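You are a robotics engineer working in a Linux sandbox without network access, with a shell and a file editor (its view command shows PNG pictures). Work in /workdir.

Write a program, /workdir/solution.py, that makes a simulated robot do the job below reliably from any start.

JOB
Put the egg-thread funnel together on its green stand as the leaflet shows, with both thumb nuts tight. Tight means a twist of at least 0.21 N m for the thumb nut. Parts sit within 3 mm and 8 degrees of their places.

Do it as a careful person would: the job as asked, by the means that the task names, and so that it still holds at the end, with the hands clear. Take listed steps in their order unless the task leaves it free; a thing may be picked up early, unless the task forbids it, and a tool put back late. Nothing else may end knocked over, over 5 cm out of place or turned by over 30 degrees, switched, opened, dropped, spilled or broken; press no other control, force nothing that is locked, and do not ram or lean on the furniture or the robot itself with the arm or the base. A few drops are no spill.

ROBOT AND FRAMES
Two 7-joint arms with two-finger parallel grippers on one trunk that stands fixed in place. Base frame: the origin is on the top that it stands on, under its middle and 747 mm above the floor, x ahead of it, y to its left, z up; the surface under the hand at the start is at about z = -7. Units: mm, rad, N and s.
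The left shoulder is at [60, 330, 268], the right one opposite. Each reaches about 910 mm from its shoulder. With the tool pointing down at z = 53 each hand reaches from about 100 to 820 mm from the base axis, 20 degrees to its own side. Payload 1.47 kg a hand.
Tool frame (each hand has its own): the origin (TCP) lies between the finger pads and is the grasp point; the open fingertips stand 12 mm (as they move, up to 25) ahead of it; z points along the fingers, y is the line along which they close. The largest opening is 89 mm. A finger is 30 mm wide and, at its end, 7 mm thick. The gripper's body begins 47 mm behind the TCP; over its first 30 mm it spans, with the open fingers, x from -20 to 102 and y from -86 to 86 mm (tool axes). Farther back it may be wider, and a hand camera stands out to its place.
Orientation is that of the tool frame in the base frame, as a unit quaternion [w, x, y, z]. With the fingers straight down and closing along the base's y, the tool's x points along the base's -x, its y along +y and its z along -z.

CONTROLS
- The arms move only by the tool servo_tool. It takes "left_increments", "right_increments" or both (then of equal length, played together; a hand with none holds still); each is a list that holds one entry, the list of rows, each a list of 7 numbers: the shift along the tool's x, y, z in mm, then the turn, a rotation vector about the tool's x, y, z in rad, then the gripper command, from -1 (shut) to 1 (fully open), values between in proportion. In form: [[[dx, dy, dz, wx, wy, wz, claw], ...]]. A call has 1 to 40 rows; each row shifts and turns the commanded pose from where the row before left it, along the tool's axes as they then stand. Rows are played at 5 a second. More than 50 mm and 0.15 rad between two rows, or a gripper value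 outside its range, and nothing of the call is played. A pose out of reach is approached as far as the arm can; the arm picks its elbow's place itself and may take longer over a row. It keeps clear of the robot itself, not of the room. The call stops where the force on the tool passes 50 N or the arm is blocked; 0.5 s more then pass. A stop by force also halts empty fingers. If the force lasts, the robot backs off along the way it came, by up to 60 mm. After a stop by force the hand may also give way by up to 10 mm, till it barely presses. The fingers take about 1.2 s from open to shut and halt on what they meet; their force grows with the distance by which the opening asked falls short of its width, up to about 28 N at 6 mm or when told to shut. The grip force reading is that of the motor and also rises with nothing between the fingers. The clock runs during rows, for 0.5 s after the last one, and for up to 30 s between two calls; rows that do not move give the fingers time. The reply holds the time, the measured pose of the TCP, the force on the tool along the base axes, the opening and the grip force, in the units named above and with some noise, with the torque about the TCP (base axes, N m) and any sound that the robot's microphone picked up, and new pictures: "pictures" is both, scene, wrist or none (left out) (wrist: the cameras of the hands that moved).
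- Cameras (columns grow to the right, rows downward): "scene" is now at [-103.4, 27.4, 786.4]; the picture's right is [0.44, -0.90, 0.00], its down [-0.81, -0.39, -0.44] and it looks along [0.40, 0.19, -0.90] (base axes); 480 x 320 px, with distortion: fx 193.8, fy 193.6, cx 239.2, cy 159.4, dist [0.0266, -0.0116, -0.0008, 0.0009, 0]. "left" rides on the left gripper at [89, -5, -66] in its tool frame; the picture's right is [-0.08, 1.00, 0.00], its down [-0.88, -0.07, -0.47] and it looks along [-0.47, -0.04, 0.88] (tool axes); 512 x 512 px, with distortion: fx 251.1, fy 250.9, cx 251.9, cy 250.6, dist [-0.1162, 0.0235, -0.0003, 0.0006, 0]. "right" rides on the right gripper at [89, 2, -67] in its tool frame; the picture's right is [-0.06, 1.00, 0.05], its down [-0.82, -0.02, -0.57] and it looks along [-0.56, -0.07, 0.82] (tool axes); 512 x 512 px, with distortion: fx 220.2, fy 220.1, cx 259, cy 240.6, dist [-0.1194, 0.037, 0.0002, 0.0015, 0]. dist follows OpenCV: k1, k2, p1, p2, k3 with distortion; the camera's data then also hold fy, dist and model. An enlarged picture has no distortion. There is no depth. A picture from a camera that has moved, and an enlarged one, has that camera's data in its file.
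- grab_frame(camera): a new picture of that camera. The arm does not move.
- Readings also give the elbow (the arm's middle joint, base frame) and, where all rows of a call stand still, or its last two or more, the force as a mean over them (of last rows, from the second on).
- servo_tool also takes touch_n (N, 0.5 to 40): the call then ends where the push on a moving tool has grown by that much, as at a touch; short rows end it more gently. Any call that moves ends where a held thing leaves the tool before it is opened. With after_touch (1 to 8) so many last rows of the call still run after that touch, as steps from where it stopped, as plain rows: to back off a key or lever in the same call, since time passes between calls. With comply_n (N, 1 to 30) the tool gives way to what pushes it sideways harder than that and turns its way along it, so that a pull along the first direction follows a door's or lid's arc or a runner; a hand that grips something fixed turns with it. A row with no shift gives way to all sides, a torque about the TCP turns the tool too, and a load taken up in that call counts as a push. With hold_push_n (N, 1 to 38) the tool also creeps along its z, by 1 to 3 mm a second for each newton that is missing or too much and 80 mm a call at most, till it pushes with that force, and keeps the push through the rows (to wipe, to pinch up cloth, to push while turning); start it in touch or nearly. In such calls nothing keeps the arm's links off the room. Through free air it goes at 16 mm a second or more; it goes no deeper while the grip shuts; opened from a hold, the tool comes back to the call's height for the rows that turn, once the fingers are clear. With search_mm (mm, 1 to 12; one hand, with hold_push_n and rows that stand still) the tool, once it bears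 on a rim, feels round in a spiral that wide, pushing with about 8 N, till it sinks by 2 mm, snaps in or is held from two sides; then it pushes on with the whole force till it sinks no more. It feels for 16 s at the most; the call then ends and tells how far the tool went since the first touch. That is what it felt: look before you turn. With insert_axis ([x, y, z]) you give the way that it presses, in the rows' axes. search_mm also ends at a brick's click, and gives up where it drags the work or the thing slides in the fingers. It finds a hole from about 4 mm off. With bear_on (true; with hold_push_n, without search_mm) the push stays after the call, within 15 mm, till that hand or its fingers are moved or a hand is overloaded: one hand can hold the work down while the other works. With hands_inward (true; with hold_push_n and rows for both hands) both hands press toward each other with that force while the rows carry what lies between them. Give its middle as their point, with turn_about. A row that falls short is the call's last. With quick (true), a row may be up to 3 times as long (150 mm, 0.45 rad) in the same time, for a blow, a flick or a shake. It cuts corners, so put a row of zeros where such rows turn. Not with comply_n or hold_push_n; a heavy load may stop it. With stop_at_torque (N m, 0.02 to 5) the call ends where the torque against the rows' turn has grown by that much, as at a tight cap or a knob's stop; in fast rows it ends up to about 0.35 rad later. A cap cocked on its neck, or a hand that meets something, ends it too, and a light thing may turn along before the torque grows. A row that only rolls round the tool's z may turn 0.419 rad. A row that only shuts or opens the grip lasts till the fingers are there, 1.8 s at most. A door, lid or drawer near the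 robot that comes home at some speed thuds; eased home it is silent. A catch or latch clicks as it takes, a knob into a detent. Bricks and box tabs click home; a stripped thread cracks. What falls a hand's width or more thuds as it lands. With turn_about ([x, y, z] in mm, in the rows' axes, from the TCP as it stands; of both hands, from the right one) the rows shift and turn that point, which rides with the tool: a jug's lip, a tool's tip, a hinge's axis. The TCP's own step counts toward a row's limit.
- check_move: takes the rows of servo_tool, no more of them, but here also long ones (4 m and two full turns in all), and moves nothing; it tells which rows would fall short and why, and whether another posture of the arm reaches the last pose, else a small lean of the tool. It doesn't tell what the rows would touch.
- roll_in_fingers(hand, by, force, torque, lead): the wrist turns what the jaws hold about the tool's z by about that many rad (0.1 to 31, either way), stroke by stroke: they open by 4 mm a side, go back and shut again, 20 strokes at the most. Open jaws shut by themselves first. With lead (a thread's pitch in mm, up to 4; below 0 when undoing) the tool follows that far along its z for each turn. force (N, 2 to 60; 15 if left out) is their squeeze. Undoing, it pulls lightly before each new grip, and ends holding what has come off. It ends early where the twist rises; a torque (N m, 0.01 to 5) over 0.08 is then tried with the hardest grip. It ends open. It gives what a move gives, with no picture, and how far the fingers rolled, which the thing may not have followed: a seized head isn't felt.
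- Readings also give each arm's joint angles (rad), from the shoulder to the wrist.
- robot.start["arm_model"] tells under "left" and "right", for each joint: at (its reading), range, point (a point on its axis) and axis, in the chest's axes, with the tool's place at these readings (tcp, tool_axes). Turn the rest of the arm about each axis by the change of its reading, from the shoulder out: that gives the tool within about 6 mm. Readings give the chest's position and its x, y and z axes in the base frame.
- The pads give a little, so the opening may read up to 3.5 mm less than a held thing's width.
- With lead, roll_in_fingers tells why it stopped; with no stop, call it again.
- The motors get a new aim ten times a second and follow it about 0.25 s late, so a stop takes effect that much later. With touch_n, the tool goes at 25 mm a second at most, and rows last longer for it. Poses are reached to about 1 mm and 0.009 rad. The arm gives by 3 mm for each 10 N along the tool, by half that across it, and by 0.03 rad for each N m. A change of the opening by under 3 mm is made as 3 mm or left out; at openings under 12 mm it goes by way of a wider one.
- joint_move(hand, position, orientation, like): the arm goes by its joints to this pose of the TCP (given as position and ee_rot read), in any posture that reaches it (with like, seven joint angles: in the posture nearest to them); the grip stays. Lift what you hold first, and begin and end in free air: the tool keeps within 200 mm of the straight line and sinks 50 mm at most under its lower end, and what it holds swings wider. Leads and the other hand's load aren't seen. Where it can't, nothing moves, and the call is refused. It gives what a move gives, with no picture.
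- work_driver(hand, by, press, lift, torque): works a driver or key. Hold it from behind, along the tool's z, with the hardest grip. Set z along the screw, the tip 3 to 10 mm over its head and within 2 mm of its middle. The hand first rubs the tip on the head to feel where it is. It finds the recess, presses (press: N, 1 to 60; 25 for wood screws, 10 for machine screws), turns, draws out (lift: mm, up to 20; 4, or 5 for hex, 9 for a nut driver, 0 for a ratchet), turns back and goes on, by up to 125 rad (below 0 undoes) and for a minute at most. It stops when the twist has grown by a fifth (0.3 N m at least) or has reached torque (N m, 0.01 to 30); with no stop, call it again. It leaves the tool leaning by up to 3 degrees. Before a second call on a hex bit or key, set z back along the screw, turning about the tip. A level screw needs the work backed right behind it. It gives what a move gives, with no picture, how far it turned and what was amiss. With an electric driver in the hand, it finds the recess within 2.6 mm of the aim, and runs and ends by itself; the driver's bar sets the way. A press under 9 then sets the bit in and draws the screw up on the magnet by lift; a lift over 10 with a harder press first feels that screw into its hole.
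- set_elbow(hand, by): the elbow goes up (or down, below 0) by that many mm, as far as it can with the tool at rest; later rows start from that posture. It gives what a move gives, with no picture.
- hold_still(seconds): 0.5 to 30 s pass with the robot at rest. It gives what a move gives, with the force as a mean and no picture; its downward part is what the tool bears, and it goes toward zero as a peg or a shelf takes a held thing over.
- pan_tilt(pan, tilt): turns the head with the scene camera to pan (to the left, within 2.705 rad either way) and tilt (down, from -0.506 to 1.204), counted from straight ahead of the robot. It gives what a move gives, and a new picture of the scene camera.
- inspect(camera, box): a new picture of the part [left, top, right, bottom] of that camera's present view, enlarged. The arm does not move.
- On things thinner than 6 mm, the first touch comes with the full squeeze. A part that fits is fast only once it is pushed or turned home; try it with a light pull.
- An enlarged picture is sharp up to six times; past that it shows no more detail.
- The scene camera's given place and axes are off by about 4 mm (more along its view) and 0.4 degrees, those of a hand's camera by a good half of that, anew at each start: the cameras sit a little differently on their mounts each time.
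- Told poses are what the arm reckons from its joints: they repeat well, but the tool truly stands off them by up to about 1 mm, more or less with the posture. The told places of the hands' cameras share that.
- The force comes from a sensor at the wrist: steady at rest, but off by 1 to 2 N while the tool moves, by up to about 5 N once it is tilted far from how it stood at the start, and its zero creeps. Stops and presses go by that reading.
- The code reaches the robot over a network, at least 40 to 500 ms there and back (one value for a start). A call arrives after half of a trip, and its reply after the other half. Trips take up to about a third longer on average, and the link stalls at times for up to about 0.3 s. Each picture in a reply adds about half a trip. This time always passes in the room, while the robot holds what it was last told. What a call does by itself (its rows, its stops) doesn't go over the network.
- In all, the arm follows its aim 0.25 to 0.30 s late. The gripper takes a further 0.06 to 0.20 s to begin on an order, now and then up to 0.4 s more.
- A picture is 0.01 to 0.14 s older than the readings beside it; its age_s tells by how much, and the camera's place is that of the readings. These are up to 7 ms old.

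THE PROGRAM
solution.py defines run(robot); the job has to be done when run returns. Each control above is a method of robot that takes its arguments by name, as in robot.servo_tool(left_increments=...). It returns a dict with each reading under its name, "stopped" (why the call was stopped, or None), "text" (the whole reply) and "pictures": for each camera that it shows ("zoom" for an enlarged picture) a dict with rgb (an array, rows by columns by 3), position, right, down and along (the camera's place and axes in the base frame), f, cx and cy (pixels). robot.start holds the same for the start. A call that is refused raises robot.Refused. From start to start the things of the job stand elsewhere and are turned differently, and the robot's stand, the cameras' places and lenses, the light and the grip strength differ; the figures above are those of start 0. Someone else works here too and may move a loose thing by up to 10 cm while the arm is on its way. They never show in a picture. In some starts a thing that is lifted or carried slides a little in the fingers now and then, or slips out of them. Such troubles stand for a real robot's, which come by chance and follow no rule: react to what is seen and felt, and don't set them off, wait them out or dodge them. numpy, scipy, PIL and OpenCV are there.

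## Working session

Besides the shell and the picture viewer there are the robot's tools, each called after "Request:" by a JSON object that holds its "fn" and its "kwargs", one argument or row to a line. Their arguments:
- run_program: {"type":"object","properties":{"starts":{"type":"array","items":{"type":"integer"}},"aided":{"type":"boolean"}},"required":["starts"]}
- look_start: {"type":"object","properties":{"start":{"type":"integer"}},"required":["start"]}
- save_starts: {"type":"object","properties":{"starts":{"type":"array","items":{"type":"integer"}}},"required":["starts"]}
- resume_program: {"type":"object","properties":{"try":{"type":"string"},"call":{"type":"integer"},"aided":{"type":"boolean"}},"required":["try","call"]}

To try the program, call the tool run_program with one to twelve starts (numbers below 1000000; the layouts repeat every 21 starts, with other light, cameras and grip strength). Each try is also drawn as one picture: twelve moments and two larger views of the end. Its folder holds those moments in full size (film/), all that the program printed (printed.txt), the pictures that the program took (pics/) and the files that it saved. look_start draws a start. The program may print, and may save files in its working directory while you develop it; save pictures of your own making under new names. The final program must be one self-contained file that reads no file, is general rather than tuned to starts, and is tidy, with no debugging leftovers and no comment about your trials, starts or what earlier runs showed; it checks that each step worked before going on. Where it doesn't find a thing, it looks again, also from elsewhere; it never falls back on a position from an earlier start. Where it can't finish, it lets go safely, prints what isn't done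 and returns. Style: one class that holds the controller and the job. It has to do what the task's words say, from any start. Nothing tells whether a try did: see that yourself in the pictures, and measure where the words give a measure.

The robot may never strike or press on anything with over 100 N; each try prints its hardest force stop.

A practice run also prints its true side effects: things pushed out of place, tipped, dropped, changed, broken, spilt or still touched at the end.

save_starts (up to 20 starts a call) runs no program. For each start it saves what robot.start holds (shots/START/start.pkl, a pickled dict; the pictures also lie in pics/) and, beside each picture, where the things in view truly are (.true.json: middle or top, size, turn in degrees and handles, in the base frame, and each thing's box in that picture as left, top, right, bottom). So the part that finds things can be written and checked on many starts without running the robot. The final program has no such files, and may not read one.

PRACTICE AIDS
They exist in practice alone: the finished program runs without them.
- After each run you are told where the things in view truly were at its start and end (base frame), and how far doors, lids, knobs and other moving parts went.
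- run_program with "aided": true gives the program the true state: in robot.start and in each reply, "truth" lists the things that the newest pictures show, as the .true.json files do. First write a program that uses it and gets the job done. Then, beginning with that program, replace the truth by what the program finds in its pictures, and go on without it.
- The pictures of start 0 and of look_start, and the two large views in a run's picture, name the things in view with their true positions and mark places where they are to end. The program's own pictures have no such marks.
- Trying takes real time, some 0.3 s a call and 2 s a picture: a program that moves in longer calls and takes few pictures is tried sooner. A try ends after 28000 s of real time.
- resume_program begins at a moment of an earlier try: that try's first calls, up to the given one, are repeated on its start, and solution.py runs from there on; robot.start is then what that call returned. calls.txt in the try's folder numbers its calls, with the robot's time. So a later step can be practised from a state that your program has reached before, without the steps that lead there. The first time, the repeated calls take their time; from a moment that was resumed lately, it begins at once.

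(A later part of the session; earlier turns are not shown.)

```bash
cd /workdir && cat src/f_motion.py src/g_find.py
```

```text
class FunnelAssembler:
    """Drives the robot through the job. A step that goes wrong raises RuntimeError and is tried again."""

    def __init__(self, robot):
        self.robot = robot
        self.readings = dict(robot.start)
        self.random = np.random.default_rng(0)
        self.arms = {hand: self.make_arm(hand) for hand in HANDS}
        self.table = shift(300, 0, 0)
        self.things, self.lost = [], []
        self.surveyed = False
        self.attempt, self.failures = None, []

    def make_arm(self, hand):
        tool = self.tool(hand)
        chain = make_chain(self.readings["arm_model"][hand], np.array(self.readings["chest position"]))
        camera = make_view(hand, self.readings["pictures"][hand])
        return SimpleNamespace(chain=chain, aim=tool, claw=1.0, load=None, grip=None, chances=0, way_out=None,
                               parks=None, park_balls=None, trail=[],
                               camera=camera, mount=inverse(tool) @ camera.eye, mount_error=shift())

    # Readings and plain moves

    def call(self, control, **arguments):
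        reply = getattr(self.robot, control)(**arguments)
        self.readings.update(reply)
        return reply

    def tool(self, hand):
        pose = shift(*self.readings[hand + "_position"])
        pose[:3, :3] = Rotation.from_quat(np.roll(self.readings[hand + "_ee_rot"], -1)).as_matrix()
        return pose

    def joints(self, hand):
        return np.array(self.readings[hand + "_joint angles"])

    def opening(self, hand):
        return self.readings[hand + "_grip_width"]

    def rows(self, hand, goal, step):
        """Rows that lead in a straight line from the commanded pose to the goal."""
        arm = self.arms[hand]
        change = inverse(arm.aim) @ goal
        offset, angle = change[:3, 3], turn_vector(change)
        count = int(np.clip(np.ceil(max(norm(offset) / step, norm(angle) / 0.14)), 1, 40))
        return [[*(offset @ turn(*angle * k / count)[:3, :3] / count).tolist(), *(angle / count).tolist(), arm.claw]
                for k in range(count)]

    def slide(self, hand, goal, step=20.0, slack=4.0, **limit):
        """Moves the tool straight to the goal, within a slack. Tells whether no limit of force stopped it short."""
        reply = self.call("servo_tool", **{hand + "_increments": [self.rows(hand, goal, step)]}, **limit)
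        tool, why = self.tool(hand), reply["stopped"]
        error, turned = (tool - goal)[:3, 3], norm(turn_vector(inverse(goal) @ tool))
        self.arms[hand].aim = tool if why or norm(error) > slack or turned > 0.05 else shift(*0.3 * error) @ goal
        if why and "changed by as much" not in why and "torque grew" not in why:
            raise RuntimeError(f"the {hand} hand was stopped: {why}")
        if norm(error) > slack and not why:
            raise RuntimeError(f"the {hand} hand fell short")
        return not why

    def move_joints(self, hand, pose, joints):
        arm, orientation = self.arms[hand], np.roll(Rotation.from_matrix(pose[:3, :3]).as_quat(), 1)
        reply = self.call("joint_move", hand=hand, position=pose[:3, 3].tolist(), orientation=orientation.tolist(),
                          like=joints.tolist())
        arm.aim = self.tool(hand) if reply["stopped"] else pose
        if reply["stopped"]:
            raise RuntimeError(f"the {hand} arm was stopped: {reply['stopped']}")
        if unlike(arm.chain, self.joints(hand), joints)[0] > 0.5:
            raise RuntimeError(f"the {hand} arm took another posture")

    def set_opening(self, hand, width):
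        arm = self.arms[hand]
        arm.claw = float(np.clip(width / 44.4 - 1, -1, 1))
        self.call("servo_tool", **{hand + "_increments": [[[0.0] * 6 + [arm.claw]]]})

    # Keeping clear

    def solids(self, *but):
        """Everything that a hand may meet but the arms, as (shape, pose) pairs."""
        level = self.table[2, 3] if self.surveyed else 0.0
        fixed = [(MAST, shift()), (WALLS, self.table), (GROUND, shift(z=level))]
        fixed += [(ARM_FOOT, shift(*arm.chain.shoulder[:2])) for arm in self.arms.values()]
        held = [arm.load for arm in self.arms.values()]
        return fixed + [(thing.kind.shape, thing.pose) for thing in self.things
                        if not any(thing is other for other in (*but, *held))]

    def body(self, hand, joints=None):
        """Balls round a whole arm and its hand."""
        inner, outer, tool = arm_balls(self.arms[hand].chain, self.joints(hand) if joints is None else joints)
        tool = self.tool(hand) if joints is None else tool[0]
        return np.vstack([inner[0], outer[0], carried(tool, hand_balls(self.opening(hand)))])

    def gaps(self, hand, joints, balls, solids, other):
        """The clearance of each posture, with these balls on the tool and the other arm's balls where given."""
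        inner, outer, tool = arm_balls(self.arms[hand].chain, joints)
        far = np.concatenate([outer, carried(tool, balls)], 1)
        moving = np.concatenate([inner[:, 8:], far], 1)
        gaps = [clearance(moving, solids), ball_clearance(moving, other),
                ball_clearance(far[:, 10:], inner[:, :13]) + 5, ball_clearance(outer[:, 3:], inner[:, :13]) - 8]
        if not self.surveyed:
            gaps.append(np.min(far[..., 2] - far[..., 3], 1) - TALLEST)
        return np.min(gaps, 0)

    def tool_balls(self, hand):
        """Balls round a hand as it is and round what it holds."""
        arm = self.arms[hand]
        balls = [finger_balls(self.opening(hand))[::3], palm_balls(self.opening(hand))]
        if arm.load:
            balls.append(carried(arm.grip, as_balls(arm.load.kind)))
        return np.vstack(balls)

    def route(self, hand, goal, margin):
        """Postures that lead from the arm's present one to the goal through free air, or None.

        Trees of ways grow from both ends, first toward likely stops and then at random, till they meet.
        """
        chain, ends = self.arms[hand].chain, np.array([self.joints(hand), goal])
        room = self.tool_balls(hand), self.solids(), self.body(other_hand(hand))
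        end_gaps = self.gaps(hand, ends, *room)

        def advance(a, b):
            path = np.linspace(a, b, int(apart(a, b) / 0.04) + 2)
            need = np.minimum((end_gaps + 50 * apart(path[:, None], ends)).min(1) - 2, margin)
            free = self.gaps(hand, path, *room) >= need
            return b if free.all() else path[np.argmin(free) * 2 // 3]

        def grow(tree, target):
            way = min(tree, key=lambda way: apart(way[-1], target))
            tree.append(way + [advance(way[-1], target)])
            return tree[-1]

        def shortened(way):
            dense = way[:1] + [joints for a, b in zip(way, way[1:]) for joints in np.linspace(a, b, 4)[1:]]
            kept = [0]
            while kept[-1] < len(dense) - 1:
                kept.append(next(k for k in range(len(dense) - 1, 0, -1)
                                 if k == kept[-1] + 1 or advance(dense[kept[-1]], dense[k]) is dense[k]))
            return [dense[k] for k in kept]

        lifted = [nearest(chain, shift(z=rise) @ forward(chain, end)[3][0], end)
                  for rise in (50, 110, 180, 260) for end in ends]
        sweep, form, roll = grid(np.arange(-2.4, 1.7, 0.4), range(len(EASY_BENDS)), ends[:, 6])
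        easy = easy_postures(sweep, *EASY_BENDS[form].T, 0, roll)
        targets = [goal] + [joints for joints in lifted if joints is not None]
        distances = apart(easy[:, None], ends)
        targets += list(easy[np.argsort(distances @ [[1, 1, 3], [1, 3, 1]], 0)[:6].ravel()])
        targets += self.arms[hand].trail
        targets += list(np.clip(self.random.normal(np.tile(ends, (70, 1)), 0.6), *(0.95 * chain.limits.T)))
        trees = [[ends[0]]], [[ends[1]]]
        for target, side in product(targets, (1, -1)):
            first = grow(trees[::side][0], target)
            second = grow(trees[::side][1], first[-1])
            if first[-1] is second[-1]:
                way = (first + second[-2::-1])[::side]
                return shortened(shortened(way[::-1])[::-1])[1:]
        return None

    def hop(self, hand, joints, refusals=2):
        """Takes an arm straight to a posture by its joints, in halves where that is a long way or is refused."""
        arm, start = self.arms[hand], self.joints(hand)
        tools = forward(arm.chain, np.linspace(start, joints, 8))[3]
        turning, heights = norm(turn_vector(inverse(tools[:-1]) @ tools[1:])).sum(), tools[:, 2, 3]
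        if np.all(np.abs(joints - start) < LONGEST_HOP) and turning < 2.2 and heights.min() > heights[::7].min() - 35:
            try:
                return self.move_joints(hand, tools[-1], joints)
            except self.robot.Refused:
                refusals -= 1
        if refusals < 0:
            raise RuntimeError(f"the {hand} arm refuses its way")
        self.hop(hand, (start + joints) / 2, refusals)
        self.hop(hand, joints, refusals)

    def travel(self, hand, goal, may_clear=False):
        """Takes an arm to a posture through free air, if allowed after sending the other arm out of its way."""
        arm, stops = self.arms[hand], self.route(hand, goal, 25) or self.route(hand, goal, 10)
        if not stops and may_clear:
            self.travel(other_hand(hand), self.arms[other_hand(hand)].parks[0])
            return self.travel(hand, goal)
        if not stops:
            raise RuntimeError(f"no free way for the {hand} arm")
        for joints in stops:
            arm.trail = [self.joints(hand)] + arm.trail[:7]
            self.hop(hand, joints)

    def choose_parks(self):
        """Gives each arm postures of rest, first those that are turned as far to its own side as there is room."""
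        sweep, form = grid(np.arange(-2.4, 0.5, 0.2), range(3))
        choices = easy_postures(sweep, *EASY_BENDS[form].T)
        for hand, arm in self.arms.items():
            gaps = self.gaps(hand, choices, palm_balls(89), self.solids(), MAST_BALLS)
            order = np.argsort(3 * np.abs(sweep + 1.6) + form - np.minimum(gaps, 45))
            arm.parks = choices[order[:max(np.sum(gaps > 30), 1)]]
            inner, outer, tool = arm_balls(arm.chain, arm.parks)
            arm.park_balls = np.concatenate([inner, outer, carried(tool, palm_balls(89))], 1)

    def park_gaps(self, hand, joints):
        """How far each park of the other arm is from this one in all of these postures."""
        inner, outer, tool = arm_balls(self.arms[hand].chain, joints)
        busy = np.concatenate([inner, outer, carried(tool, palm_balls(60))], 1)
        return ball_clearance(self.arms[other_hand(hand)].park_balls, busy.reshape(-1, 4))

    def park(self, hand, gaps=0.0):
        """Sends an arm to the best of its parks, given their gaps from the other arm's work."""
        arm = self.arms[hand]
        there = unlike(arm.chain, arm.parks, self.joints(hand)) < 0.3
        merit = np.minimum(gaps, 80) + 4 * np.minimum(gaps, 30) - 0.5 * np.arange(len(arm.parks))
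        if not there[np.argmax(merit + 20 * there)]:
            self.travel(hand, arm.parks[np.argmax(merit)], may_clear=True)

    # Looking

    def view(self, camera, picture):
        balls = [self.body(hand)[:-2 if hand == camera else None] for hand in HANDS]
        loads = [(arm.load.kind.shape, self.tool(hand) @ arm.grip) for hand, arm in self.arms.items() if arm.load]
        view = make_view(camera, picture, np.vstack(balls + [MAST_BALLS]), loads)
        if camera in HANDS:
            view.eye = view.eye @ self.arms[camera].mount_error
        return view

    def look(self, hand, thing=None):
        """A view from a hand's camera, enlarged round a thing if one is given and it is small in the picture."""
        arm = self.arms[hand]
        if thing:
            arm.camera.eye = self.tool(hand) @ arm.mount
            uv = pixels(arm.camera, placed(thing.pose, skin(thing.kind.shape, 10)))
            side = max(1.8 * np.ptp(uv, axis=0).max(), 90)
            if side < 300:
                corner = np.clip((uv.min(0) + uv.max(0) - side) / 2, 0, arm.camera.size - side)
                reply = self.call("inspect", camera=hand, box=np.r_[corner, corner + side].astype(int).tolist())
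                return self.view(hand, reply["pictures"]["zoom"])
        return self.view(hand, self.call("grab_frame", camera=hand)["pictures"][hand])

    def find_table(self):
        pictures = [self.call("pan_tilt", pan=pan, tilt=1.1)["pictures"]["scene"] for pan in (-0.6, 0.6)]
        views = [self.view("scene", picture) for picture in pictures]
        for view in views:
            read_colours(view, self.table)
        found = search(TABLE, FLAT, views, shift(325), (225, 500), 1)
        if not found:
            raise RuntimeError("the table wasn't found")
        self.table = found[0][1] @ turn(z=np.pi * (found[0][1][0, 0] < 0))

    def outlooks(self, hand, spots):
        """Random postures high over the table, their cameras' places, and which of the spots each would show."""
        arm, other = self.arms[hand], self.body(other_hand(hand))
        spans = (-2.4, 1.7), (-1.1, 0.3), (1.3, 2.6), (-0.6, 0.6), (-2.8, 2.8)
        joints = easy_postures(*(self.random.uniform(*span, 900) for span in spans))
        joints = joints[self.gaps(hand, joints, self.tool_balls(hand), self.solids(), other) > 30]
        inner, outer, tools = arm_balls(arm.chain, joints)
        eyes, shows = tools @ arm.mount, []
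        for eye, balls in zip(eyes, np.concatenate([inner, outer], 1)):
            (x, y, z), way = local(eye, spots).T, eye[:3, 3] - spots
            shown = (np.abs(x) < 0.8 * z) & (np.abs(y + 0.3 * z) < 0.5 * z) & (norm(way) < 600)
            shown &= unit(way)[:, 2] > 0.72
            shown[shown] = ~behind_balls(eye[:3, 3], spots[shown], np.vstack([balls, other[:27], MAST_BALLS]), 8)
            shown[shown] = in_the_open(spots[shown], eye[:3, 3], self.screens())
            shows.append(shown)
        return joints, eyes[:, :3, 3], np.array(shows)

    def tour(self, spots, thing=None):
        """Views from above, so chosen that the spots show from two sides, and enlarged round a thing if given."""
        worth, views = np.full(len(spots), 3.0), []
        for hand in HANDS:
            wanted = (spots[:, 1] > 0) | (hand == "right")
            if wanted @ worth <= 27:
                continue
            self.park(other_hand(hand))
            joints, eyes, shows = self.outlooks(hand, spots)
            shows &= wanted
            while (shows @ worth).max() > 27:
                best = np.argmax(shows @ worth / (3 + apart(joints, self.joints(hand))))
                seen = shows[best].copy()
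                shows[norm(eyes - eyes[best]) < 120] &= ~seen
                with suppress(RuntimeError):
                    self.travel(hand, joints[best])
                    views.append(self.look(hand, thing))
                    worth[seen] //= 3
        return views

    def survey(self, area, radius):
        """Views of the part of the table that is within reach and in an area."""
        x, y = grid(np.linspace(-390, 390, 27), np.linspace(-625, 625, 43))
        spots = placed(self.table, np.c_[x, y, 0 * x + 8])
        reach = np.min([norm((spots - arm.chain.shoulder)[:, :2]) for arm in self.arms.values()], 0)
        spots = spots[(reach < 680) & (reach > 65) & (norm(local(area, spots)) < radius)]
        for _ in range(7):
            spots[clearance(np.pad(spots, ((0, 0), (0, 1)))[:, None], self.screens()) < 0, 2] += 10
        return self.tour(spots)


    # Finding the things

    def of_kind(self, kind):
        return [thing for thing in self.things if thing.kind is kind]

    def screens(self, *but):
        """Everything that may hide something from a camera but what the views themselves know of."""
        return self.solids(*but)[3:]

    def guesses(self, kind, views, area, reach, count):
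        """Scores and rough poses for a kind of thing, by its colour.

        The plate rest is guessed from what hides it, and a spout may also hang anywhere on the rack's edge.
        """
        if kind is REST:
            under = [shift(z=area[2, 3] - thing.pose[2, 3]) @ thing.pose
                     for thing in self.of_kind(PLATE) + self.of_kind(GASKET)]
            return [(0.5, shift(*np.mean(under, 0)[:3, 3] - pose[:3, 3]) @ pose @ turn(z=yaw) @ shift(x))
                    for pose in under for yaw, x in zip(*grid(np.linspace(-0.3, 0.3, 5), (-12, 0, 12)))]
        edge, outward = rim(RACK.shape[0], 7)
        hooks = shift(*(edge + 5.7 * outward).T) @ turn(z=np.arctan2(outward[:, 1], outward[:, 0])) @ HANGING
        return ([guess for rest in kind.rests for guess in search(kind, rest, views, area, reach, count)]
                + [(0.42, rack.pose @ hook) for rack in self.of_kind(RACK) for hook in hooks if kind is SPOUT])

    def candidates(self, kind, views, guesses, slack):
        """A rating and a thing, fitted to the views, for each guess that doesn't end inside the table."""
        scene, rated = self.screens(), []
        for score, pose in guesses:
            thing = make_thing(kind, pose)
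            fit([thing], views, scene, slack, np.array([0.5, 0.25, 0.1]) * kind.grain)
            if not self.surveyed or lowest(thing) > self.table[2, 3] - 3.5:
                rated.append((score + 2 * thing.support, thing))
        return rated

    def adopt(self, candidates, count):
        """Adds so many of the best candidates to the known things, but none that is inside another. Returns them."""
        found = []
        for rating, thing in sorted(candidates, key=lambda pair: -pair[0]):
            core = np.r_[middle(thing) + 2 * UP, 2].reshape(1, 1, 4)
            spine = np.array([(band.x, band.y, (band.z0 + band.z1) / 2, 2) for band in thing.kind.shape])
            alike = [(other.kind.shape, other.pose) for other in self.of_kind(thing.kind)]
            if (len(found) < count and rating > 1 and clearance(core, self.screens(*self.seated())) > 0
                    and clearance(carried(thing.pose, np.vstack([spine, as_balls(thing.kind)])), alike) > -2.5):
                found.append(thing)
                self.things.append(thing)
        return found

    def missing(self, kind):
        return sum(entry is kind for entry in INVENTORY) - len(self.of_kind(kind))

    def prepare(self, views, known):
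        """Readies views for a search by colour that leaves the known solids out."""
        for view in views:
            read_colours(view, self.table)
        for shape, pose in known:
            cover(views, shape, pose)

    def identify(self, kinds, views, area, reach=WHOLE_TABLE):
        """Adds to the known things those of these kinds that are missing and that the views show in an area."""
        self.prepare(views, self.screens())
        for kind in filter(self.missing, kinds):
            guesses = self.guesses(kind, views, area, reach, 4 * self.missing(kind))
            candidates = self.candidates(kind, views, guesses, LOOSE if kind is LEAFLET else LEVEL)
            for thing in self.adopt(candidates, self.missing(kind)):
                cover(views, kind.shape, thing.pose)

    def calibrate(self, views, slack):
        """Finds how the cameras sit on the hands from the things in many views."""
        things = [thing for thing in self.things if thing.kind not in (LEAFLET, REST, SPOUT)]
        errors = fit(things, views, self.screens(*things), slack, (2.5, 1.5, 0.8), mount_slack=MOUNTED)
        for hand, arm in self.arms.items():
            arm.mount_error = arm.mount_error @ errors[hand]

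    def settle(self, thing, limit=np.inf):
        """Lays a thing on the table in its nearest way of resting, if that is no farther off than a limit."""
        thing.pose = levelled(thing.kind, thing.pose)
        rest = min(thing.kind.rests, key=lambda rest: norm((self.table @ rest - thing.pose)[2] * (50, 50, 50, 1)))
        pose = thing.pose @ turn(*cross(rest[2, :3], thing.pose[2, :3]))
        pose[2, 3] = rest[2, 3] + self.table[2, 3]
        if np.abs(placed(pose - thing.pose, skin(thing.kind.shape, 20))[:, 2]).max() < limit:
            thing.pose = pose

    def feel_table(self):
        """Takes the table's level by touching it with the fingertips."""
        for spot in self.free_spots():
            hand = HANDS[int(spot[1, 3] < 0)]
            tool = shift(*spot[:3, 3]) @ turn(y=np.pi) @ shift(z=-fingertip(self.opening(hand)))
            found = self.stance(hand, shift(z=np.linspace(0, HOVER, 4)) @ tool, self.solids())
            if found:
                self.go_to(Move(hand, tool, FLAT, None, None, *found))
                self.arms[hand].way_out = self.arms[hand].aim
                self.slide(hand, shift(z=8) @ tool)
                if not self.slide(hand, shift(z=-8) @ tool, 1.5, touch_n=2):
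                    self.table[2, 3] += (self.tool(hand) - tool)[2, 3]
                return self.withdraw(hand)

    def close_ups(self, thing):
        """Views of a thing from close above, by each hand in three turns."""
        views = []
        for hand, yaw in product(HANDS, (-2.1, 0, 2.1)):
            tool = shift(*thing.pose[:3, 3] + 185 * UP) @ turn(z=yaw) @ turn(y=np.pi)
            found = self.stance(hand, np.array([tool, tool]), self.solids())
            with suppress(RuntimeError):
                if found:
                    self.go_to(Move(hand, tool, FLAT, None, None, *found))
                    views.append(self.look(hand))
        return views

    def take_stock(self):
        """Looks the table over for the things, twice if some don't show, and measures where they are."""
        self.things, self.surveyed, views = [], False, []
        for hand in HANDS:
            self.slide(hand, shift(z=max(345 - self.tool(hand)[2, 3], 0)) @ self.tool(hand), 40)
            self.set_opening(hand, 30)
        self.find_table()
        self.choose_parks()
        self.table[2, 3] = -5
        for _ in range(2):
            if len(self.things) < len(INVENTORY):
                views += self.survey(self.table, 1000)
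                self.identify((LEAFLET, STAND, GASKET, FUNNEL, PLATE, RACK, PAN, SIEVE, LID), views, self.table)
                if len(self.things) < 5:
                    raise RuntimeError("too few things were found")
                self.calibrate(views, LEVEL)
                on_table = [thing for thing in self.things if thing.kind.rests[-1] is FLAT]
                self.table[2, 3] = np.median([thing.pose[2, 3] for thing in on_table])
                self.identify((REST, NUT, SPOUT), views, self.table)
        self.surveyed = True
        self.feel_table()
        for thing in self.things:
            if thing.kind is not LEAFLET:
                self.settle(thing)
        self.calibrate(views + [view for stand in self.of_kind(STAND) for view in self.close_ups(stand)], RESTING)
        return True

    def levels(self, place, radius):
        """Heights over the table of the tops round a place, on which something may have come to lie."""
        rims = [local(place, placed(pose, skin([band], 50)))
                for shape, pose in self.screens() for band in shape if not band.hole]
        return np.array([rim[:, 2].max() for rim in rims if norm(rim[:, :2]).min() < radius and rim[:, 2].max() < 200])

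    def leads(self, kind, place, radius, last=()):
        """Where round a place a thing may be, on the table, on other things or as it last was, the best first."""
        views, reach = self.survey(place, radius), np.minimum(0.85 * radius, WHOLE_TABLE)
        self.prepare(views, self.screens())
        candidates = self.candidates(kind, views, self.guesses(kind, views, place, reach, 8), LEVEL)
        self.prepare(views, [(thing.kind.shape, thing.pose) for thing in self.of_kind(LEAFLET) + self.of_kind(kind)])
        levels = np.unique(np.round(self.levels(place, radius) / kind.grain)) * kind.grain
        raised = [guess for level, rest in product(levels, kind.rests[:3])
                  for guess in search(kind, rest, views, shift(z=level) @ place, reach, 6)
                  if abs(clearance(carried(guess[1], as_balls(kind)), self.solids())) < kind.grain]
        raised = sorted(raised, key=lambda guess: -guess[0])[:20] + [(0.5, pose) for pose in last]
        candidates += self.candidates(kind, views, raised, LOOSE)
        return [thing for rating, thing in sorted(candidates, key=lambda pair: -pair[0]) if rating > 0.75]

    def find_again(self, kind, pose=None):
        """Looks for a thing round where it was last and then all over, and checks the leads in enlarged views."""
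        places = [] if pose is None else [(shift(*pose[:2, 3], self.table[2, 3]), 210, [pose])]
        for place in places + [(self.table, 1000)]:
            leads = self.leads(kind, *place)
            for _ in range(5):
                if leads:
                    near = [norm(middle(lead) - middle(leads[0])) < 25 for lead in leads]
                    spots = self.random.choice(placed(leads[0].pose, skin(kind.shape, 12)), 70)
                    views = self.tour(spots + 2 * UP, leads[0])
                    thing = best_fit(kind, [lead.pose for lead in compress(leads, near)], views, self.screens(), LOOSE)
                    if kind is NUT:
                        starts = [thing.pose] + tumbles(thing, self.table[2, 3])
                        thing = best_fit(kind, starts, views, self.screens(), LOOSE, enough=1)
                    rating = min(thing.support / (0.42 if is_round(kind) else 0.52), evidence(thing) / 30)
                    if self.adopt([(rating, thing)], 1):
                        return self.settle(thing, 3.5 + max(self.table[2, 3] - lowest(thing), 0))
                    leads = list(compress(leads, np.logical_not(near)))
        print(f"The {kind.name} wasn't found.")

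    def seated(self):
        return [thing for thing in self.things if thing.seated]

    def move_assembly(self, host, pose):
        """Gives the stand or a part on it a new pose, and takes the seated parts along."""
        change = pose @ inverse(host.pose)
        for thing in self.seated():
            thing.pose = change @ thing.pose
        host.pose = pose

    def check_stand(self):
        """Makes sure from afar that the stand is where it was."""
        stand, known = self.of_kind(STAND)[0], self.things
        views = self.survey(stand.pose, 250)
        self.things = [thing for thing in known if not thing.seated and thing is not stand]
        self.identify([STAND], views, stand.pose, (140, 140))
        found, self.things = self.of_kind(STAND), known
        if not found:
            raise RuntimeError("the stand wasn't found")
        self.settle(found[0])
        pose = found[0].pose @ turn(z=np.pi * (dot(found[0].pose[:3, 0], stand.pose[:3, 0]) < 0))
        if displacement(stand, pose) > 5:
            self.move_assembly(stand, pose)
            raise RuntimeError("the stand has moved")
```

```bash
cd /workdir && cat src/d_sight.py src/e_fit.py; cat dev/dbg.py
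```

```text
# Pictures

def camera_pose(picture):
    pose = shift(*picture["position"])
    pose[:3, :3] = Rotation.from_matrix(np.c_[picture["right"], picture["down"], picture["along"]]).as_matrix()
    return pose


def make_view(camera, picture, robot_balls=None, loads=()):
    """A picture in logarithmic colours, with its camera's data and the robot and its loads as they stood."""
    rgb = np.asarray(picture["rgb"], np.float32)
    return SimpleNamespace(camera=camera, eye=camera_pose(picture), balls=robot_balls, loads=list(loads),
                           focal=np.array([picture["f"], picture.get("fy", picture["f"])]),
                           middle=np.array([picture["cx"], picture["cy"]]),
                           lens=np.array(picture.get("dist", np.zeros(5)), float), size=np.array(rgb.shape[1::-1]),
                           tone=cv2.GaussianBlur(np.log(rgb + 15), (0, 0), 0.8), hue=None, free=None)


def pixels(view, points):
    """Where points fall in a view; those behind the camera or far to its side fall outside."""
    seen = local(view.eye, points)
    x, y = (seen[..., i] / np.maximum(seen[..., 2], 1e-3) for i in (0, 1))
    k1, k2, p1, p2, _ = view.lens
    square = np.minimum(x * x + y * y, 3.5)
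    gain = 1 + k1 * square + k2 * square ** 2 + 2 * p1 * y + 2 * p2 * x
    return np.stack([x * gain + p2 * square, y * gain + p1 * square], -1) * view.focal + view.middle


def in_picture(view, uv, margin=3):
    return np.all((uv > margin) & (uv < view.size - 1 - margin), -1)


def sample(image, uv):
    uv = np.clip(uv, -9, 999).astype(np.float32)
    return cv2.remap(image, uv[..., 0], uv[..., 1], cv2.INTER_LINEAR, borderMode=cv2.BORDER_REPLICATE)


def behind_balls(eye, points, balls, margin=0.0):
    """Which of the points the balls hide from the eye."""
    centres = balls[:, :3] - eye
    along = unit(points - eye) @ centres.T
    return np.any((along > 0) & (along < norm(points - eye)[:, None])
                  & (dot(centres, centres) - along ** 2 < (balls[:, 3] + margin) ** 2), 1)


def sight_lines(view, step):
    """Directions through the middles of a view's blocks of step x step pixels."""
    v, u = np.meshgrid(*(np.arange((step - 1) / 2, n, step) for n in view.size[::-1]), indexing="ij")
    matrix = np.array([[view.focal[0], 0, view.middle[0]], [0, view.focal[1], view.middle[1]], [0, 0, 1]])
    flat = cv2.undistortPoints(np.stack([u, v], -1).reshape(-1, 1, 2), matrix, view.lens).reshape(u.shape + (2,))
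    return unit(np.dstack([flat, np.ones(u.shape)])) @ view.eye[:3, :3].T


# Finding things by colour

def read_colours(view, table):
    """Gives a view its hues, counted from the table's, and marks the pixels that the robot leaves free."""
    lines, eye = sight_lines(view, 4), view.eye[:3, 3]
    free = ~behind_balls(eye, eye + 3000 * lines.reshape(-1, 3), view.balls, 2).reshape(lines.shape[:2])
    ground = local(table, eye + lines * ((table[2, 3] - eye[2]) / np.minimum(lines[..., 2:], -1e-3)))
    view.hue = view.tone @ np.float32([[1 / 3, 1, -0.5], [1 / 3, 0, 1], [1 / 3, -1, -0.5]])
    blocks = cv2.resize(view.hue, free.shape[::-1], interpolation=cv2.INTER_AREA)
    top = blocks[free & (distance(TABLE.shape, ground) < 1)]
    view.free = cv2.resize(np.float32(free * (len(top) > 200)), view.size, interpolation=cv2.INTER_NEAREST)
    if len(top) > 200:
        usual = np.median(top[top[:, 1] <= np.median(top[:, 1])], 0)
        for _ in range(5):
            usual = np.average(top, 0, np.exp(-np.sum(((top - usual) / (0.4, 0.15, 0.08)) ** 2, 1)) + 1e-9)
        view.hue -= np.float32(usual)


def cover(views, shape, pose):
    """Takes the pixels that a known solid fills out of the search."""
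    for view in views:
        for band in shape:
            uv = pixels(view, placed(pose, skin([band._replace(hole=False)], 20)))
            if in_picture(view, uv, -50).any():
                outline = cv2.convexHull(np.int32(np.clip(uv, -5000, 5000).round()))
                cv2.polylines(cv2.fillConvexPoly(view.free, outline, 0), [outline], True, 0, 2)


def colour_layer(colour, views, points):
    """How much of a colour the views show at a sheet of points, on average."""
    total, weight = np.zeros((2,) + points.shape[:2], np.float32)
    low, high = np.float32(COLOURS[colour])
    for view in views:
        excess = (view.hue - np.clip(view.hue, low, high)) / np.float32([0.25, 0.1, 0.05])
        uv = pixels(view, points)
        share = sample(view.free, uv) * in_picture(view, uv)
        total += share * sample(np.exp(-dot(excess, excess)), uv)
        weight += share
    return (total + 0.02) / (weight + 0.1)


def footprint(shape, rest, grain, count=70):
    """Points on top of a resting shape, close to its outline, and as many just outside it."""
    cell, shape = grain / 3, [band for band in shape if band.drawn]
    corners = placed(rest, skin(shape, grain))
    low, high = corners.min(0) - [2 * grain, 2 * grain, 0], corners.max(0) + [2 * grain, 2 * grain, 0]
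    axes = [np.linspace(a, b, int((b - a) / cell) + 2) for a, b in zip(low, high)]
    points = np.stack(np.meshgrid(*axes, indexing="ij"), -1)
    solid = distance(shape, local(rest, points), holes=True) < cell / 4
    covered, top = solid.any(2), np.max(solid * (points[..., 2] - low[2]), 2) + low[2]
    outline = ndimage.binary_fill_holes(covered)
    nearest = ndimage.distance_transform_edt(~covered, return_indices=True)[1]
    points = np.dstack([points[:, :, 0, :2], top[tuple(nearest)]])
    depth, away = ndimage.distance_transform_edt(outline), ndimage.distance_transform_edt(~outline)
    pick = np.random.default_rng(0).choice
    return pick(points[covered & (depth <= 5)], count), pick(points[(away > 1) & (away <= 5)], count)


def search(kind, rest, views, area, reach, count):
    """The likeliest poses of a resting thing by its colour in all views, within reach along an area's x and y."""
    cell = kind.grain / 3
    points = np.vstack(footprint(kind.shape, rest, kind.grain))
    signs = np.repeat([2, -2], len(points) // 2) / len(points)
    heights = np.round(points[:, 2] / kind.grain) * kind.grain
    radius = norm(points[:, :2]).max()
    pad = int(radius / cell) + 2
    rows, columns = (2 * np.array(reach) / cell).astype(int) + 1
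    corner = area @ shift(-reach[0], -reach[1])
    x, y = np.meshgrid(cell * np.arange(-pad, rows + pad), cell * np.arange(-pad, columns + pad), indexing="ij")
    layers = {z: colour_layer(kind.colour, views, placed(corner, np.dstack([x, y, 0 * x + z]))) for z in set(heights)}
    best, best_yaw = np.full((rows, columns), -1, np.float32), np.zeros((rows, columns))
    for yaw in np.arange(0, 2 * np.pi, kind.grain / radius):
        score = np.zeros((rows, columns), np.float32)
        offsets = np.round(placed(turn(z=yaw), points)[:, :2] / cell).astype(int) + pad
        for (i, j), z, sign in zip(offsets, heights, signs):
            score += np.float32(sign) * layers[z][i:i + rows, j:j + columns]
        best_yaw[score > best] = yaw
        best = np.maximum(best, score)
    peaks = np.argwhere((best == ndimage.maximum_filter(best, 7)) & (best > 0.1))
    peaks = sorted(map(tuple, peaks), key=lambda peak: -best[peak])[:count]
    return [(best[i, j], corner @ shift(cell * i, cell * j) @ turn(z=best_yaw[i, j]) @ rest) for i, j in peaks]


# Fitting things to edges

# How far a thing is likely to be off along and about three axes
RESTING = np.array([6, 6, 0.3, 1e-4, 1e-4, 0.15])
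LEVEL = np.array([6, 6, 3, 1e-4, 1e-4, 0.15])
LOOSE = np.array([6, 6, 3, 0.1, 0.1, 0.15])
TIPPING = np.array([6, 6, 1, 0.1, 0.1, 0.15])
STANDING = np.array([2, 2, 0.5, 1e-4, 1e-4, 0.006])
SEATED = np.array([1, 1, 3, 0.02, 0.02, 0.01])
HELD = np.array([3, 0.7, 2, 0.015, 0.05, 0.03])
MOUNTED = np.array([2.5, 2.5, 2.5, 0.004, 0.004, 0.004])


def hidden(shape, points, eye):
    """Which of the points a shape hides from the eye."""
    way = eye - points + 1e-9
    ends = (np.array(bounds(shape))[:, None] - points) / way
    first, last = np.maximum(ends.min(0).max(1), 0.7 / norm(way)), np.minimum(ends.max(0).min(1), 1)
    crossed = first < last
    if crossed.any():
        along = first[crossed, None] + (last - first)[crossed, None] * np.linspace(0, 1, 32) ** 1.5
        probes = points[crossed, None] + along[..., None] * way[crossed, None]
        crossed[crossed] = np.any(distance(shape, probes, holes=True) < -0.3, 1)
    return crossed


def in_the_open(points, eye, scene):
    """Which of the points none of the (shape, pose) pairs hides from the eye."""
    keep = np.full(len(points), True)
    for shape, pose in scene:
        if keep.any():
            keep[keep] = ~hidden(shape, local(pose, points[keep]), local(pose, eye))
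    return keep


def edges(shape, eye, step, pixel):
    """Points on those edges of a shape that face the eye, and their tangents."""
    found = []
    for band in shape:
        height, axis = band.z1 - band.z0, eye[:2] - (band.x, band.y)
        foot, normal = rim(band, step)
        rise, tangent = band.flare * normal + height * UP, cross(UP, normal)
        wall_seen = (dot(normal - UP * band.flare / height, eye - foot) > 0) != band.hole
        distinct = (np.abs(dot(rise, unit(cross(tangent, eye - foot)))) > 3 * pixel) & ("o" not in band.drawn)
        for end, points, face_seen in (("0", foot, eye[2] < band.z0), ("1", foot + rise, eye[2] > band.z1)):
            keep = (end in band.drawn) & ((wall_seen != face_seen) | wall_seen & (distinct | band.hole))
            found.append((points[keep], tangent[keep]))
        lean = (band.corner + band.flare * (eye[2] - band.z0) / height) / norm(axis)
        if "s" in band.drawn and band.length == 2 * band.corner and not band.hole and abs(lean) < 1:
            share = np.linspace(0, 1, 2 * max(2, int(height / step)) + 1)[1::2, None]
            for angle in np.arctan2(axis[1], axis[0]) + np.array([1, -1]) * np.arccos(lean):
                normal = np.array([np.cos(angle), np.sin(angle), 0])
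                rise = band.flare * normal + height * UP
                found.append(((band.x, band.y, band.z0) + band.corner * normal + share * rise, unit(rise) + 0 * share))
    return [np.concatenate(part) for part in zip(*found)]


def visible_edges(view, thing, scene):
    """Points and tangents of the edges of a thing that neither it, the robot nor the (shape, pose) pairs hide."""
    shape, eye = thing.kind.shape, view.eye[:3, 3]
    pixel = norm(eye - middle(thing)) / view.focal[0]
    step = max(np.ptp(bounds(shape), axis=0).max() / 70, 2.5 * pixel)
    points, tangents = edges(shape, local(thing.pose, eye), step, pixel)
    points, tangents = placed(thing.pose, points), tangents @ thing.pose[:3, :3].T
    keep = in_picture(view, pixels(view, points), 5) & ~behind_balls(eye, points, view.balls, 1)
    keep[keep] = in_the_open(points[keep], eye, [(shape, thing.pose)] + view.loads + scene)
    return points[keep], tangents[keep]


def steps_across(view, points, tangents, spread):
    """For each edge point: pixels across its edge per mm, and offsets and strengths of nearby steps in colour."""
    uv = pixels(view, points)
    along = unit(pixels(view, points + 0.1 * tangents) - uv)
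    across = along[:, ::-1] * (1, -1)
    slope = np.stack([dot(pixels(view, points + 0.1 * axis) - uv, across) / 0.1 for axis in np.eye(3)], -1)
    width = max(spread * np.median(norm(slope)), 0.9)
    offsets = np.arange(-int(5 * width) - 4, int(5 * width) + 5) / 2
    line = uv[:, None] + offsets[:, None] * across[:, None]
    before, profile, after = (sample(view.tone, line + side * along[:, None]) for side in (-1.2, 0, 1.2))
    profile = (before + profile + after) / 3
    change = norm(profile[:, 2:] - profile[:, :-2])
    a, b, c = change[:, :-2], change[:, 1:-1], change[:, 2:]
    strength = np.where((b > a) & (b >= c), np.maximum(b - 0.5 * norm(after - before)[:, 2:-2], 0), 0)
    offsets = offsets[2:-2] + 0.25 * (a - c) / np.minimum(a - 2 * b + c, -1e-9)
    best = np.argsort(-strength, 1)[:, :4]
    return slope, np.take_along_axis(offsets, best, 1), np.take_along_axis(strength, best, 1), width


def twists(points, slope, centre, axes):
    """Pixels that edge points move for shifts along and turns about axes through a centre."""
    return np.c_[slope @ axes, cross(points - centre, slope) @ axes]


def fit(things, views, scene, slack, spreads, axes=np.eye(3), mount_slack=1e-6):
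    """Moves things, within their slack along and about the axes, till their edges lie on those in the views.

    Each spread is one round's reach in mm. Sets each thing's support, the share of its edges that were
    found, and returns by how much the hand cameras seem to sit off their assumed places.
    """
    count = len(things) + len(HANDS)
    stiffness = np.r_[np.resize(slack, 6 * len(things)), np.resize(mount_slack, 12)] ** -2.0
    total, errors = np.zeros(6 * count), {hand: shift() for hand in HANDS}
    for spread in spreads:
        terms = []
        for i, thing in enumerate(things):
            others = scene + [(other.kind.shape, other.pose) for other in things if other is not thing]
            for view in views:
                points, tangents = visible_edges(view, thing, others) if in_sight(view, thing) else ((), ())
                if len(points) > 3:
                    slope, *steps = steps_across(view, points, tangents, spread)
                    columns = np.r_[6 * i + np.arange(6), 6 * (len(things) + HANDS.index(view.camera)) + np.arange(6)]
                    terms.append((i, columns, *steps, np.c_[twists(points, slope, middle(thing), axes),
                                                            -twists(points, slope, view.eye[:3, 3], view.eye[:3, :3])]))
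        change = np.zeros(6 * count)
        for _ in range(4):
            matrix, pull, found = np.diag(stiffness), -stiffness * (total + change), np.zeros((2, len(things)))
            for i, columns, offsets, strengths, width, moves in terms:
                misses = offsets - (moves @ change[columns])[:, None]
                weights = strengths ** 2 / (strengths ** 2 + 0.05 ** 2) * np.exp(-0.5 * (misses / width) ** 2)
                best = np.arange(len(misses)), np.argmax(weights * np.sqrt(strengths), 1)
                weighted = moves.T * weights[best] * 0.3 / (width ** 2 + 1)
                matrix[np.ix_(columns, columns)] += weighted @ moves
                pull[columns] += weighted @ misses[best]
                found[:, i] += weights[best].sum(), len(misses)
            change += np.linalg.solve(matrix, pull)
        total += change
        for thing, step, matched, shown in zip(things, change.reshape(-1, 6), *found):
            centre = middle(thing)
            thing.pose = shift(*centre + axes @ step[:3]) @ turn(*axes @ step[3:]) @ shift(*-centre) @ thing.pose
            thing.support, thing.shown = matched / (shown + 5), shown
        for hand, step in zip(HANDS, change.reshape(-1, 6)[len(things):]):
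            errors[hand] = errors[hand] @ shift(*step[:3]) @ turn(*step[3:])
            for view in views:
                view.eye = view.eye @ shift(*step[:3]) @ turn(*step[3:]) if view.camera == hand else view.eye
    return errors


def evidence(thing):
    """How much the edges that were found, less those that weren't, speak for a fitted thing."""
    return (thing.support - 0.3) * thing.shown


def best_fit(kind, poses, views, scene, slack, axes=np.eye(3), enough=0.55):
    """The thing that fits the views best from one of these poses, unless the first has support enough."""
    things = [make_thing(kind, pose) for pose in poses]
    for thing in things:
        if things[0].support < enough:
            fit([thing], views, scene, slack, np.array([0.35, 0.2, 0.1, 0.05]) * kind.grain, axes)
    return max(things, key=lambda thing: max(evidence(thing), 0) + thing.support)


def in_sight(view, thing):
    """Whether a view may show a thing, and not from too flat an angle."""
    size, way = norm(np.ptp(bounds(thing.kind.shape), axis=0)) / 2, view.eye[:3, 3] - middle(thing)
    near = in_picture(view, pixels(view, middle(thing)), -size * view.focal[0] / norm(way))
    return near and (norm(way) < 350 or unit(way)[2] > 0.6)




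def run(robot):
    import pickle,time,traceback,copy,sys
    np.set_printoptions(precision=1,suppress=True,linewidth=200)
    RES=globals().get('RESUME')
    if RES:
        robot.start.update({k:v for k,v in RES['start'].items() if k not in robot.start or k=='pictures'})
    job=FunnelAssembler(robot); truth={}; log=open('log.txt','w'); n=[RES['n'] if RES else 0]; shots=[0]; fits=[]; allviews=[]
    NAME={'funnel':'copper funnel','spout':'brass spout','sieve':'yolk sieve','lid':'funnel lid','stand':'funnel stand'}
    def say(*a): print(n[0],*a,file=log,flush=True)
    call=job.call; hops=[]
    def spy(control,**a):
        before=job.joints(a['hand']) if 'hand' in a else None
        try: r=call(control,**a)
        except robot.Refused as e: say('  REFUSED',control,str(e)[:150]); raise
        n[0]+=1
        if r.get('truth') is not None and r.get('pictures'): truth['now']=r['truth']
        if r.get('stopped') and 'changed by as much' not in r['stopped']: say('  STOP',control,r['stopped'][:200])
        if control=='joint_move': hops.append((n[0],a['hand'],before,a['like'],job.joints(a['hand'])))
        if control=='roll_in_fingers': say('  roll [',a['by'],r.get('fingers rolled'),r.get('strokes'),']',job.tool(a['hand'])[:3,3],job.joints(a['hand']),'w',job.opening(a['hand']),r[a['hand']+'_wrist_torque'])
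        for line in (r.get('text') or '').split('\n'):
            if 'out of reach' in line: say('  SHORT',line[:250])
            if 'sound' in line or 'heard' in line or 'microphone' in line: say('  SOUND',line[:150])
        return r
    job.call=spy
    def err(th):
        tr=[t for t in truth.get('now',[]) if t['name']==NAME.get(th.kind.name,th.kind.name)]
        if not tr: return ''
        t=min(tr,key=lambda t:norm(middle(th)-t['centre']))
        return 'err %s tilt %.1f/%s'%(middle(th)-t['centre'],np.degrees(np.arccos(min(th.pose[2,2],1))),t['tilt'])
    view=job.view
    def spy_view(camera,picture):
        v=view(camera,picture); v.file=shots[0]; shots[0]+=1; v.truth=truth.get('now'); v.n=n[0]
        allviews.append(dict({k:x for k,x in vars(v).items() if k not in('tone','hue','free','loads')},loads=[(plain_shape(sh),P) for sh,P in v.loads])); return v
    job.view=spy_view
    def plain_shape(sh): return [tuple(b) for b in sh]
    def state():
        idx=lambda t:next(i for i,o in enumerate(job.things) if o is t)
        return dict(things=[(t.kind.name,t.pose.copy(),t.seated,t.tries) for t in job.things],lost=[(t.kind.name,t.pose.copy()) for t in job.lost],failures=list(job.failures),table=job.table.copy(),readings={k:v for k,v in job.readings.items() if k not in('pictures','truth','text')},
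          arms={h:dict(aim=a.aim,claw=a.claw,grip=a.grip,chances=a.chances,load=idx(a.load) if a.load else None,mount=a.mount,mount_error=a.mount_error,way_out=a.way_out) for h,a in job.arms.items()},truth=truth.get('now'))
    states={}
    plain=globals()['fit']; plain_best=globals()['best_fit']
    def note(who,before,th,views,scene,slack,rest,spreads=None):
        fits.append(dict(n=n[0],who=who,name=th.kind.name,shape=plain_shape(th.kind.shape),before=before,after=th.pose.copy(),support=th.support,scene=[(plain_shape(sh),P) for sh,P in scene],slack=slack,spreads=spreads,rest=rest,
            views=[dict({k:x for k,x in vars(v).items() if k not in('tone','hue','free','loads')},loads=[(plain_shape(sh),P) for sh,P in v.loads]) for v in views]))
        if who!='candidates': say('  fit',who,th.kind.name,'sup %.2f'%th.support,'moved',middle(th)-middle(make_thing(th.kind,before)),np.degrees(turn_vector(th.pose@inverse(before))),err(th))
    def spy_fit(things,views,scene,slack,spreads,*a,**k):
        before=things[0].pose.copy(); r=plain(things,views,scene,slack,spreads,*a,**k); who=sys._getframe(1).f_code.co_name
        if job.surveyed and len(things)==1 and who!='best_fit': note(who,before,things[0],views,scene,slack,a,spreads)
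        return r
    def spy_best(kind,poses,views,scene,slack,*a,**k):
        th=plain_best(kind,poses,views,scene,slack,*a,**k); note(sys._getframe(1).f_code.co_name,poses[0],th,views,scene,slack,a); return th
    globals()['fit']=spy_fit; globals()['best_fit']=spy_best
    def wrap(name,info):
        f=getattr(job,name)
        def g(*a,**k):
            say(name,info(*a),'t %.0f'%job.readings['clock']); states[(n[0],name)]=state()
            try: return f(*a,**k)
            except RuntimeError as e:
                if name in('do_step','take_stock','leave'): say('  ERROR',e); states[(n[0],'error')]=state()
                raise
        setattr(job,name,g)
    pit=lambda T:'p%.0f'%np.degrees(np.arcsin(np.clip(T[2,0],-1,1)))
    wrap('pick',lambda t,g:'%s %s %s %s c%.1f w%.0f'%(t.kind.name,middle(t),g.hand,pit(t.pose@g.hold),g.cost,g.opening))
    wrap('push',lambda t,m,p:'%s %s %s %s w%.0f by %s'%(t.kind.name,middle(t),m.hand,(t.pose@m.hold)[:3,2],m.opening,p[:3,3]))
    wrap('seat',lambda m,s:'%s %s ^%.0f'%(s.kind.name,pit(m.pose@m.hold),m.way[2]))
    wrap('lay_down',lambda h,s=None:h)
    wrap('feel_table',lambda:job.table[2,3])
    wrap('take_stock',lambda:'')
    wrap('leave',lambda h:h)
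    wrap('find_again',lambda k,p=None:k.name)
    wrap('check_stand',lambda:'')
    ch=job.check_hold
    def spy_hold(h):
        if job.arms[h].load.kind is GASKET: say('  hold w %.1f f %.1f'%(job.opening(h),job.readings[h+'_finger_force']))
        ch(h)
    job.check_hold=spy_hold
    ad=job.adopt
    def spy_adopt(c,k):
        r=ad(c,k)
        if job.surveyed: say('  adopt',[('%.2f'%a,middle(t).round().tolist(),any(t is x for x in r)) for a,t in sorted(c,key=lambda p:-p[0])[:4]],[err(t) for t in r])
        return r
    job.adopt=spy_adopt
    fa=job.find_again; misses=[0]
    def spy_find(*a):
        k=len(job.things); fa(*a); misses[0]+=len(job.things)==k
        if misses[0]>=2: raise KeyError('dev stop: not found twice')
    job.find_again=spy_find
    sl=job.slide
    strokes=[0]
    def spy_slide(h,goal,step=20.0,**k):
        r=sl(h,goal,step,**k)
        if 'stop_at_torque' in k:
            strokes[0]+=1
            if not r or strokes[0]%4==1: say('  roll [',strokes[0],r,job.tool(h)[:3,3],job.joints(h),job.readings[h+'_ft_force'],job.readings[h+'_wrist_torque'])
            if not r: strokes[0]=0
        if sys._getframe(1).f_code.co_name=='tighten': say('  tighten',job.readings[h+'_wrist_torque'])
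        if sys._getframe(1).f_code.co_name in('start_thread','comes_off'): say('  thread',job.tool(h)[:3,3],job.readings[h+'_ft_force'])
        if k.get('touch_n')==3: say('  lower left %.1f'%(job.tool(h)-goal)[2,3],r,job.readings[h+'_ft_force'],job.readings[h+'_wrist_torque'])
        return r
    job.slide=spy_slide
    wrap('calibrate',lambda *a:'%.1f %d things'%(job.table[2,3],len(job.things)))
    wrap('do_step',lambda s:s.kind.name)
    wrap('let_go',lambda h,o:'w %.1f f %.1f z %.1f'%(job.opening(h),job.readings[h+'_finger_force'],job.tool(h)[2,3]-job.table[2,3]))
    if RES:
        K={k.name:k for k in INVENTORY}; S=RES['state']; job.table=S['table']; job.surveyed=True; job.choose_parks(); job.failures=S['failures']
        for name,P,seated,tries in S['things']:
            t=make_thing(K[name],P); t.seated=seated; t.tries=min(tries,1); job.things.append(t)
        job.lost=[make_thing(K[name],P) for name,P in S['lost']]
        for h,a in S['arms'].items():
            vars(job.arms[h]).update(dict(chances=4),**a); job.arms[h].load=None if a['load'] is None else job.things[a['load']]
        job.take_stock=lambda:True
        del STEPS[:sum(t.seated for t in job.things)]
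        if RES.get('steps'): del STEPS[RES['steps']:]
    try:
        if RES and RES.get('code'): exec(RES['code'],dict(globals(),job=job,say=say,robot=robot,truth=truth))
        else: job.assemble()
    except Exception: print(traceback.format_exc()[-1500:]); say(traceback.format_exc())
    start={k:v for k,v in robot.start.items() if k in('arm_model','chest position')}
    start['pictures']={h:{k:(v if k!='rgb' else v.shape) for k,v in robot.start['pictures'][h].items()} for h in HANDS}
    pickle.dump(dict(views=allviews,hops=hops,states=states,fits=fits,start=start),open('dbg.pkl','wb'))
    print('calls',n[0],'clock',job.readings['clock'])
```

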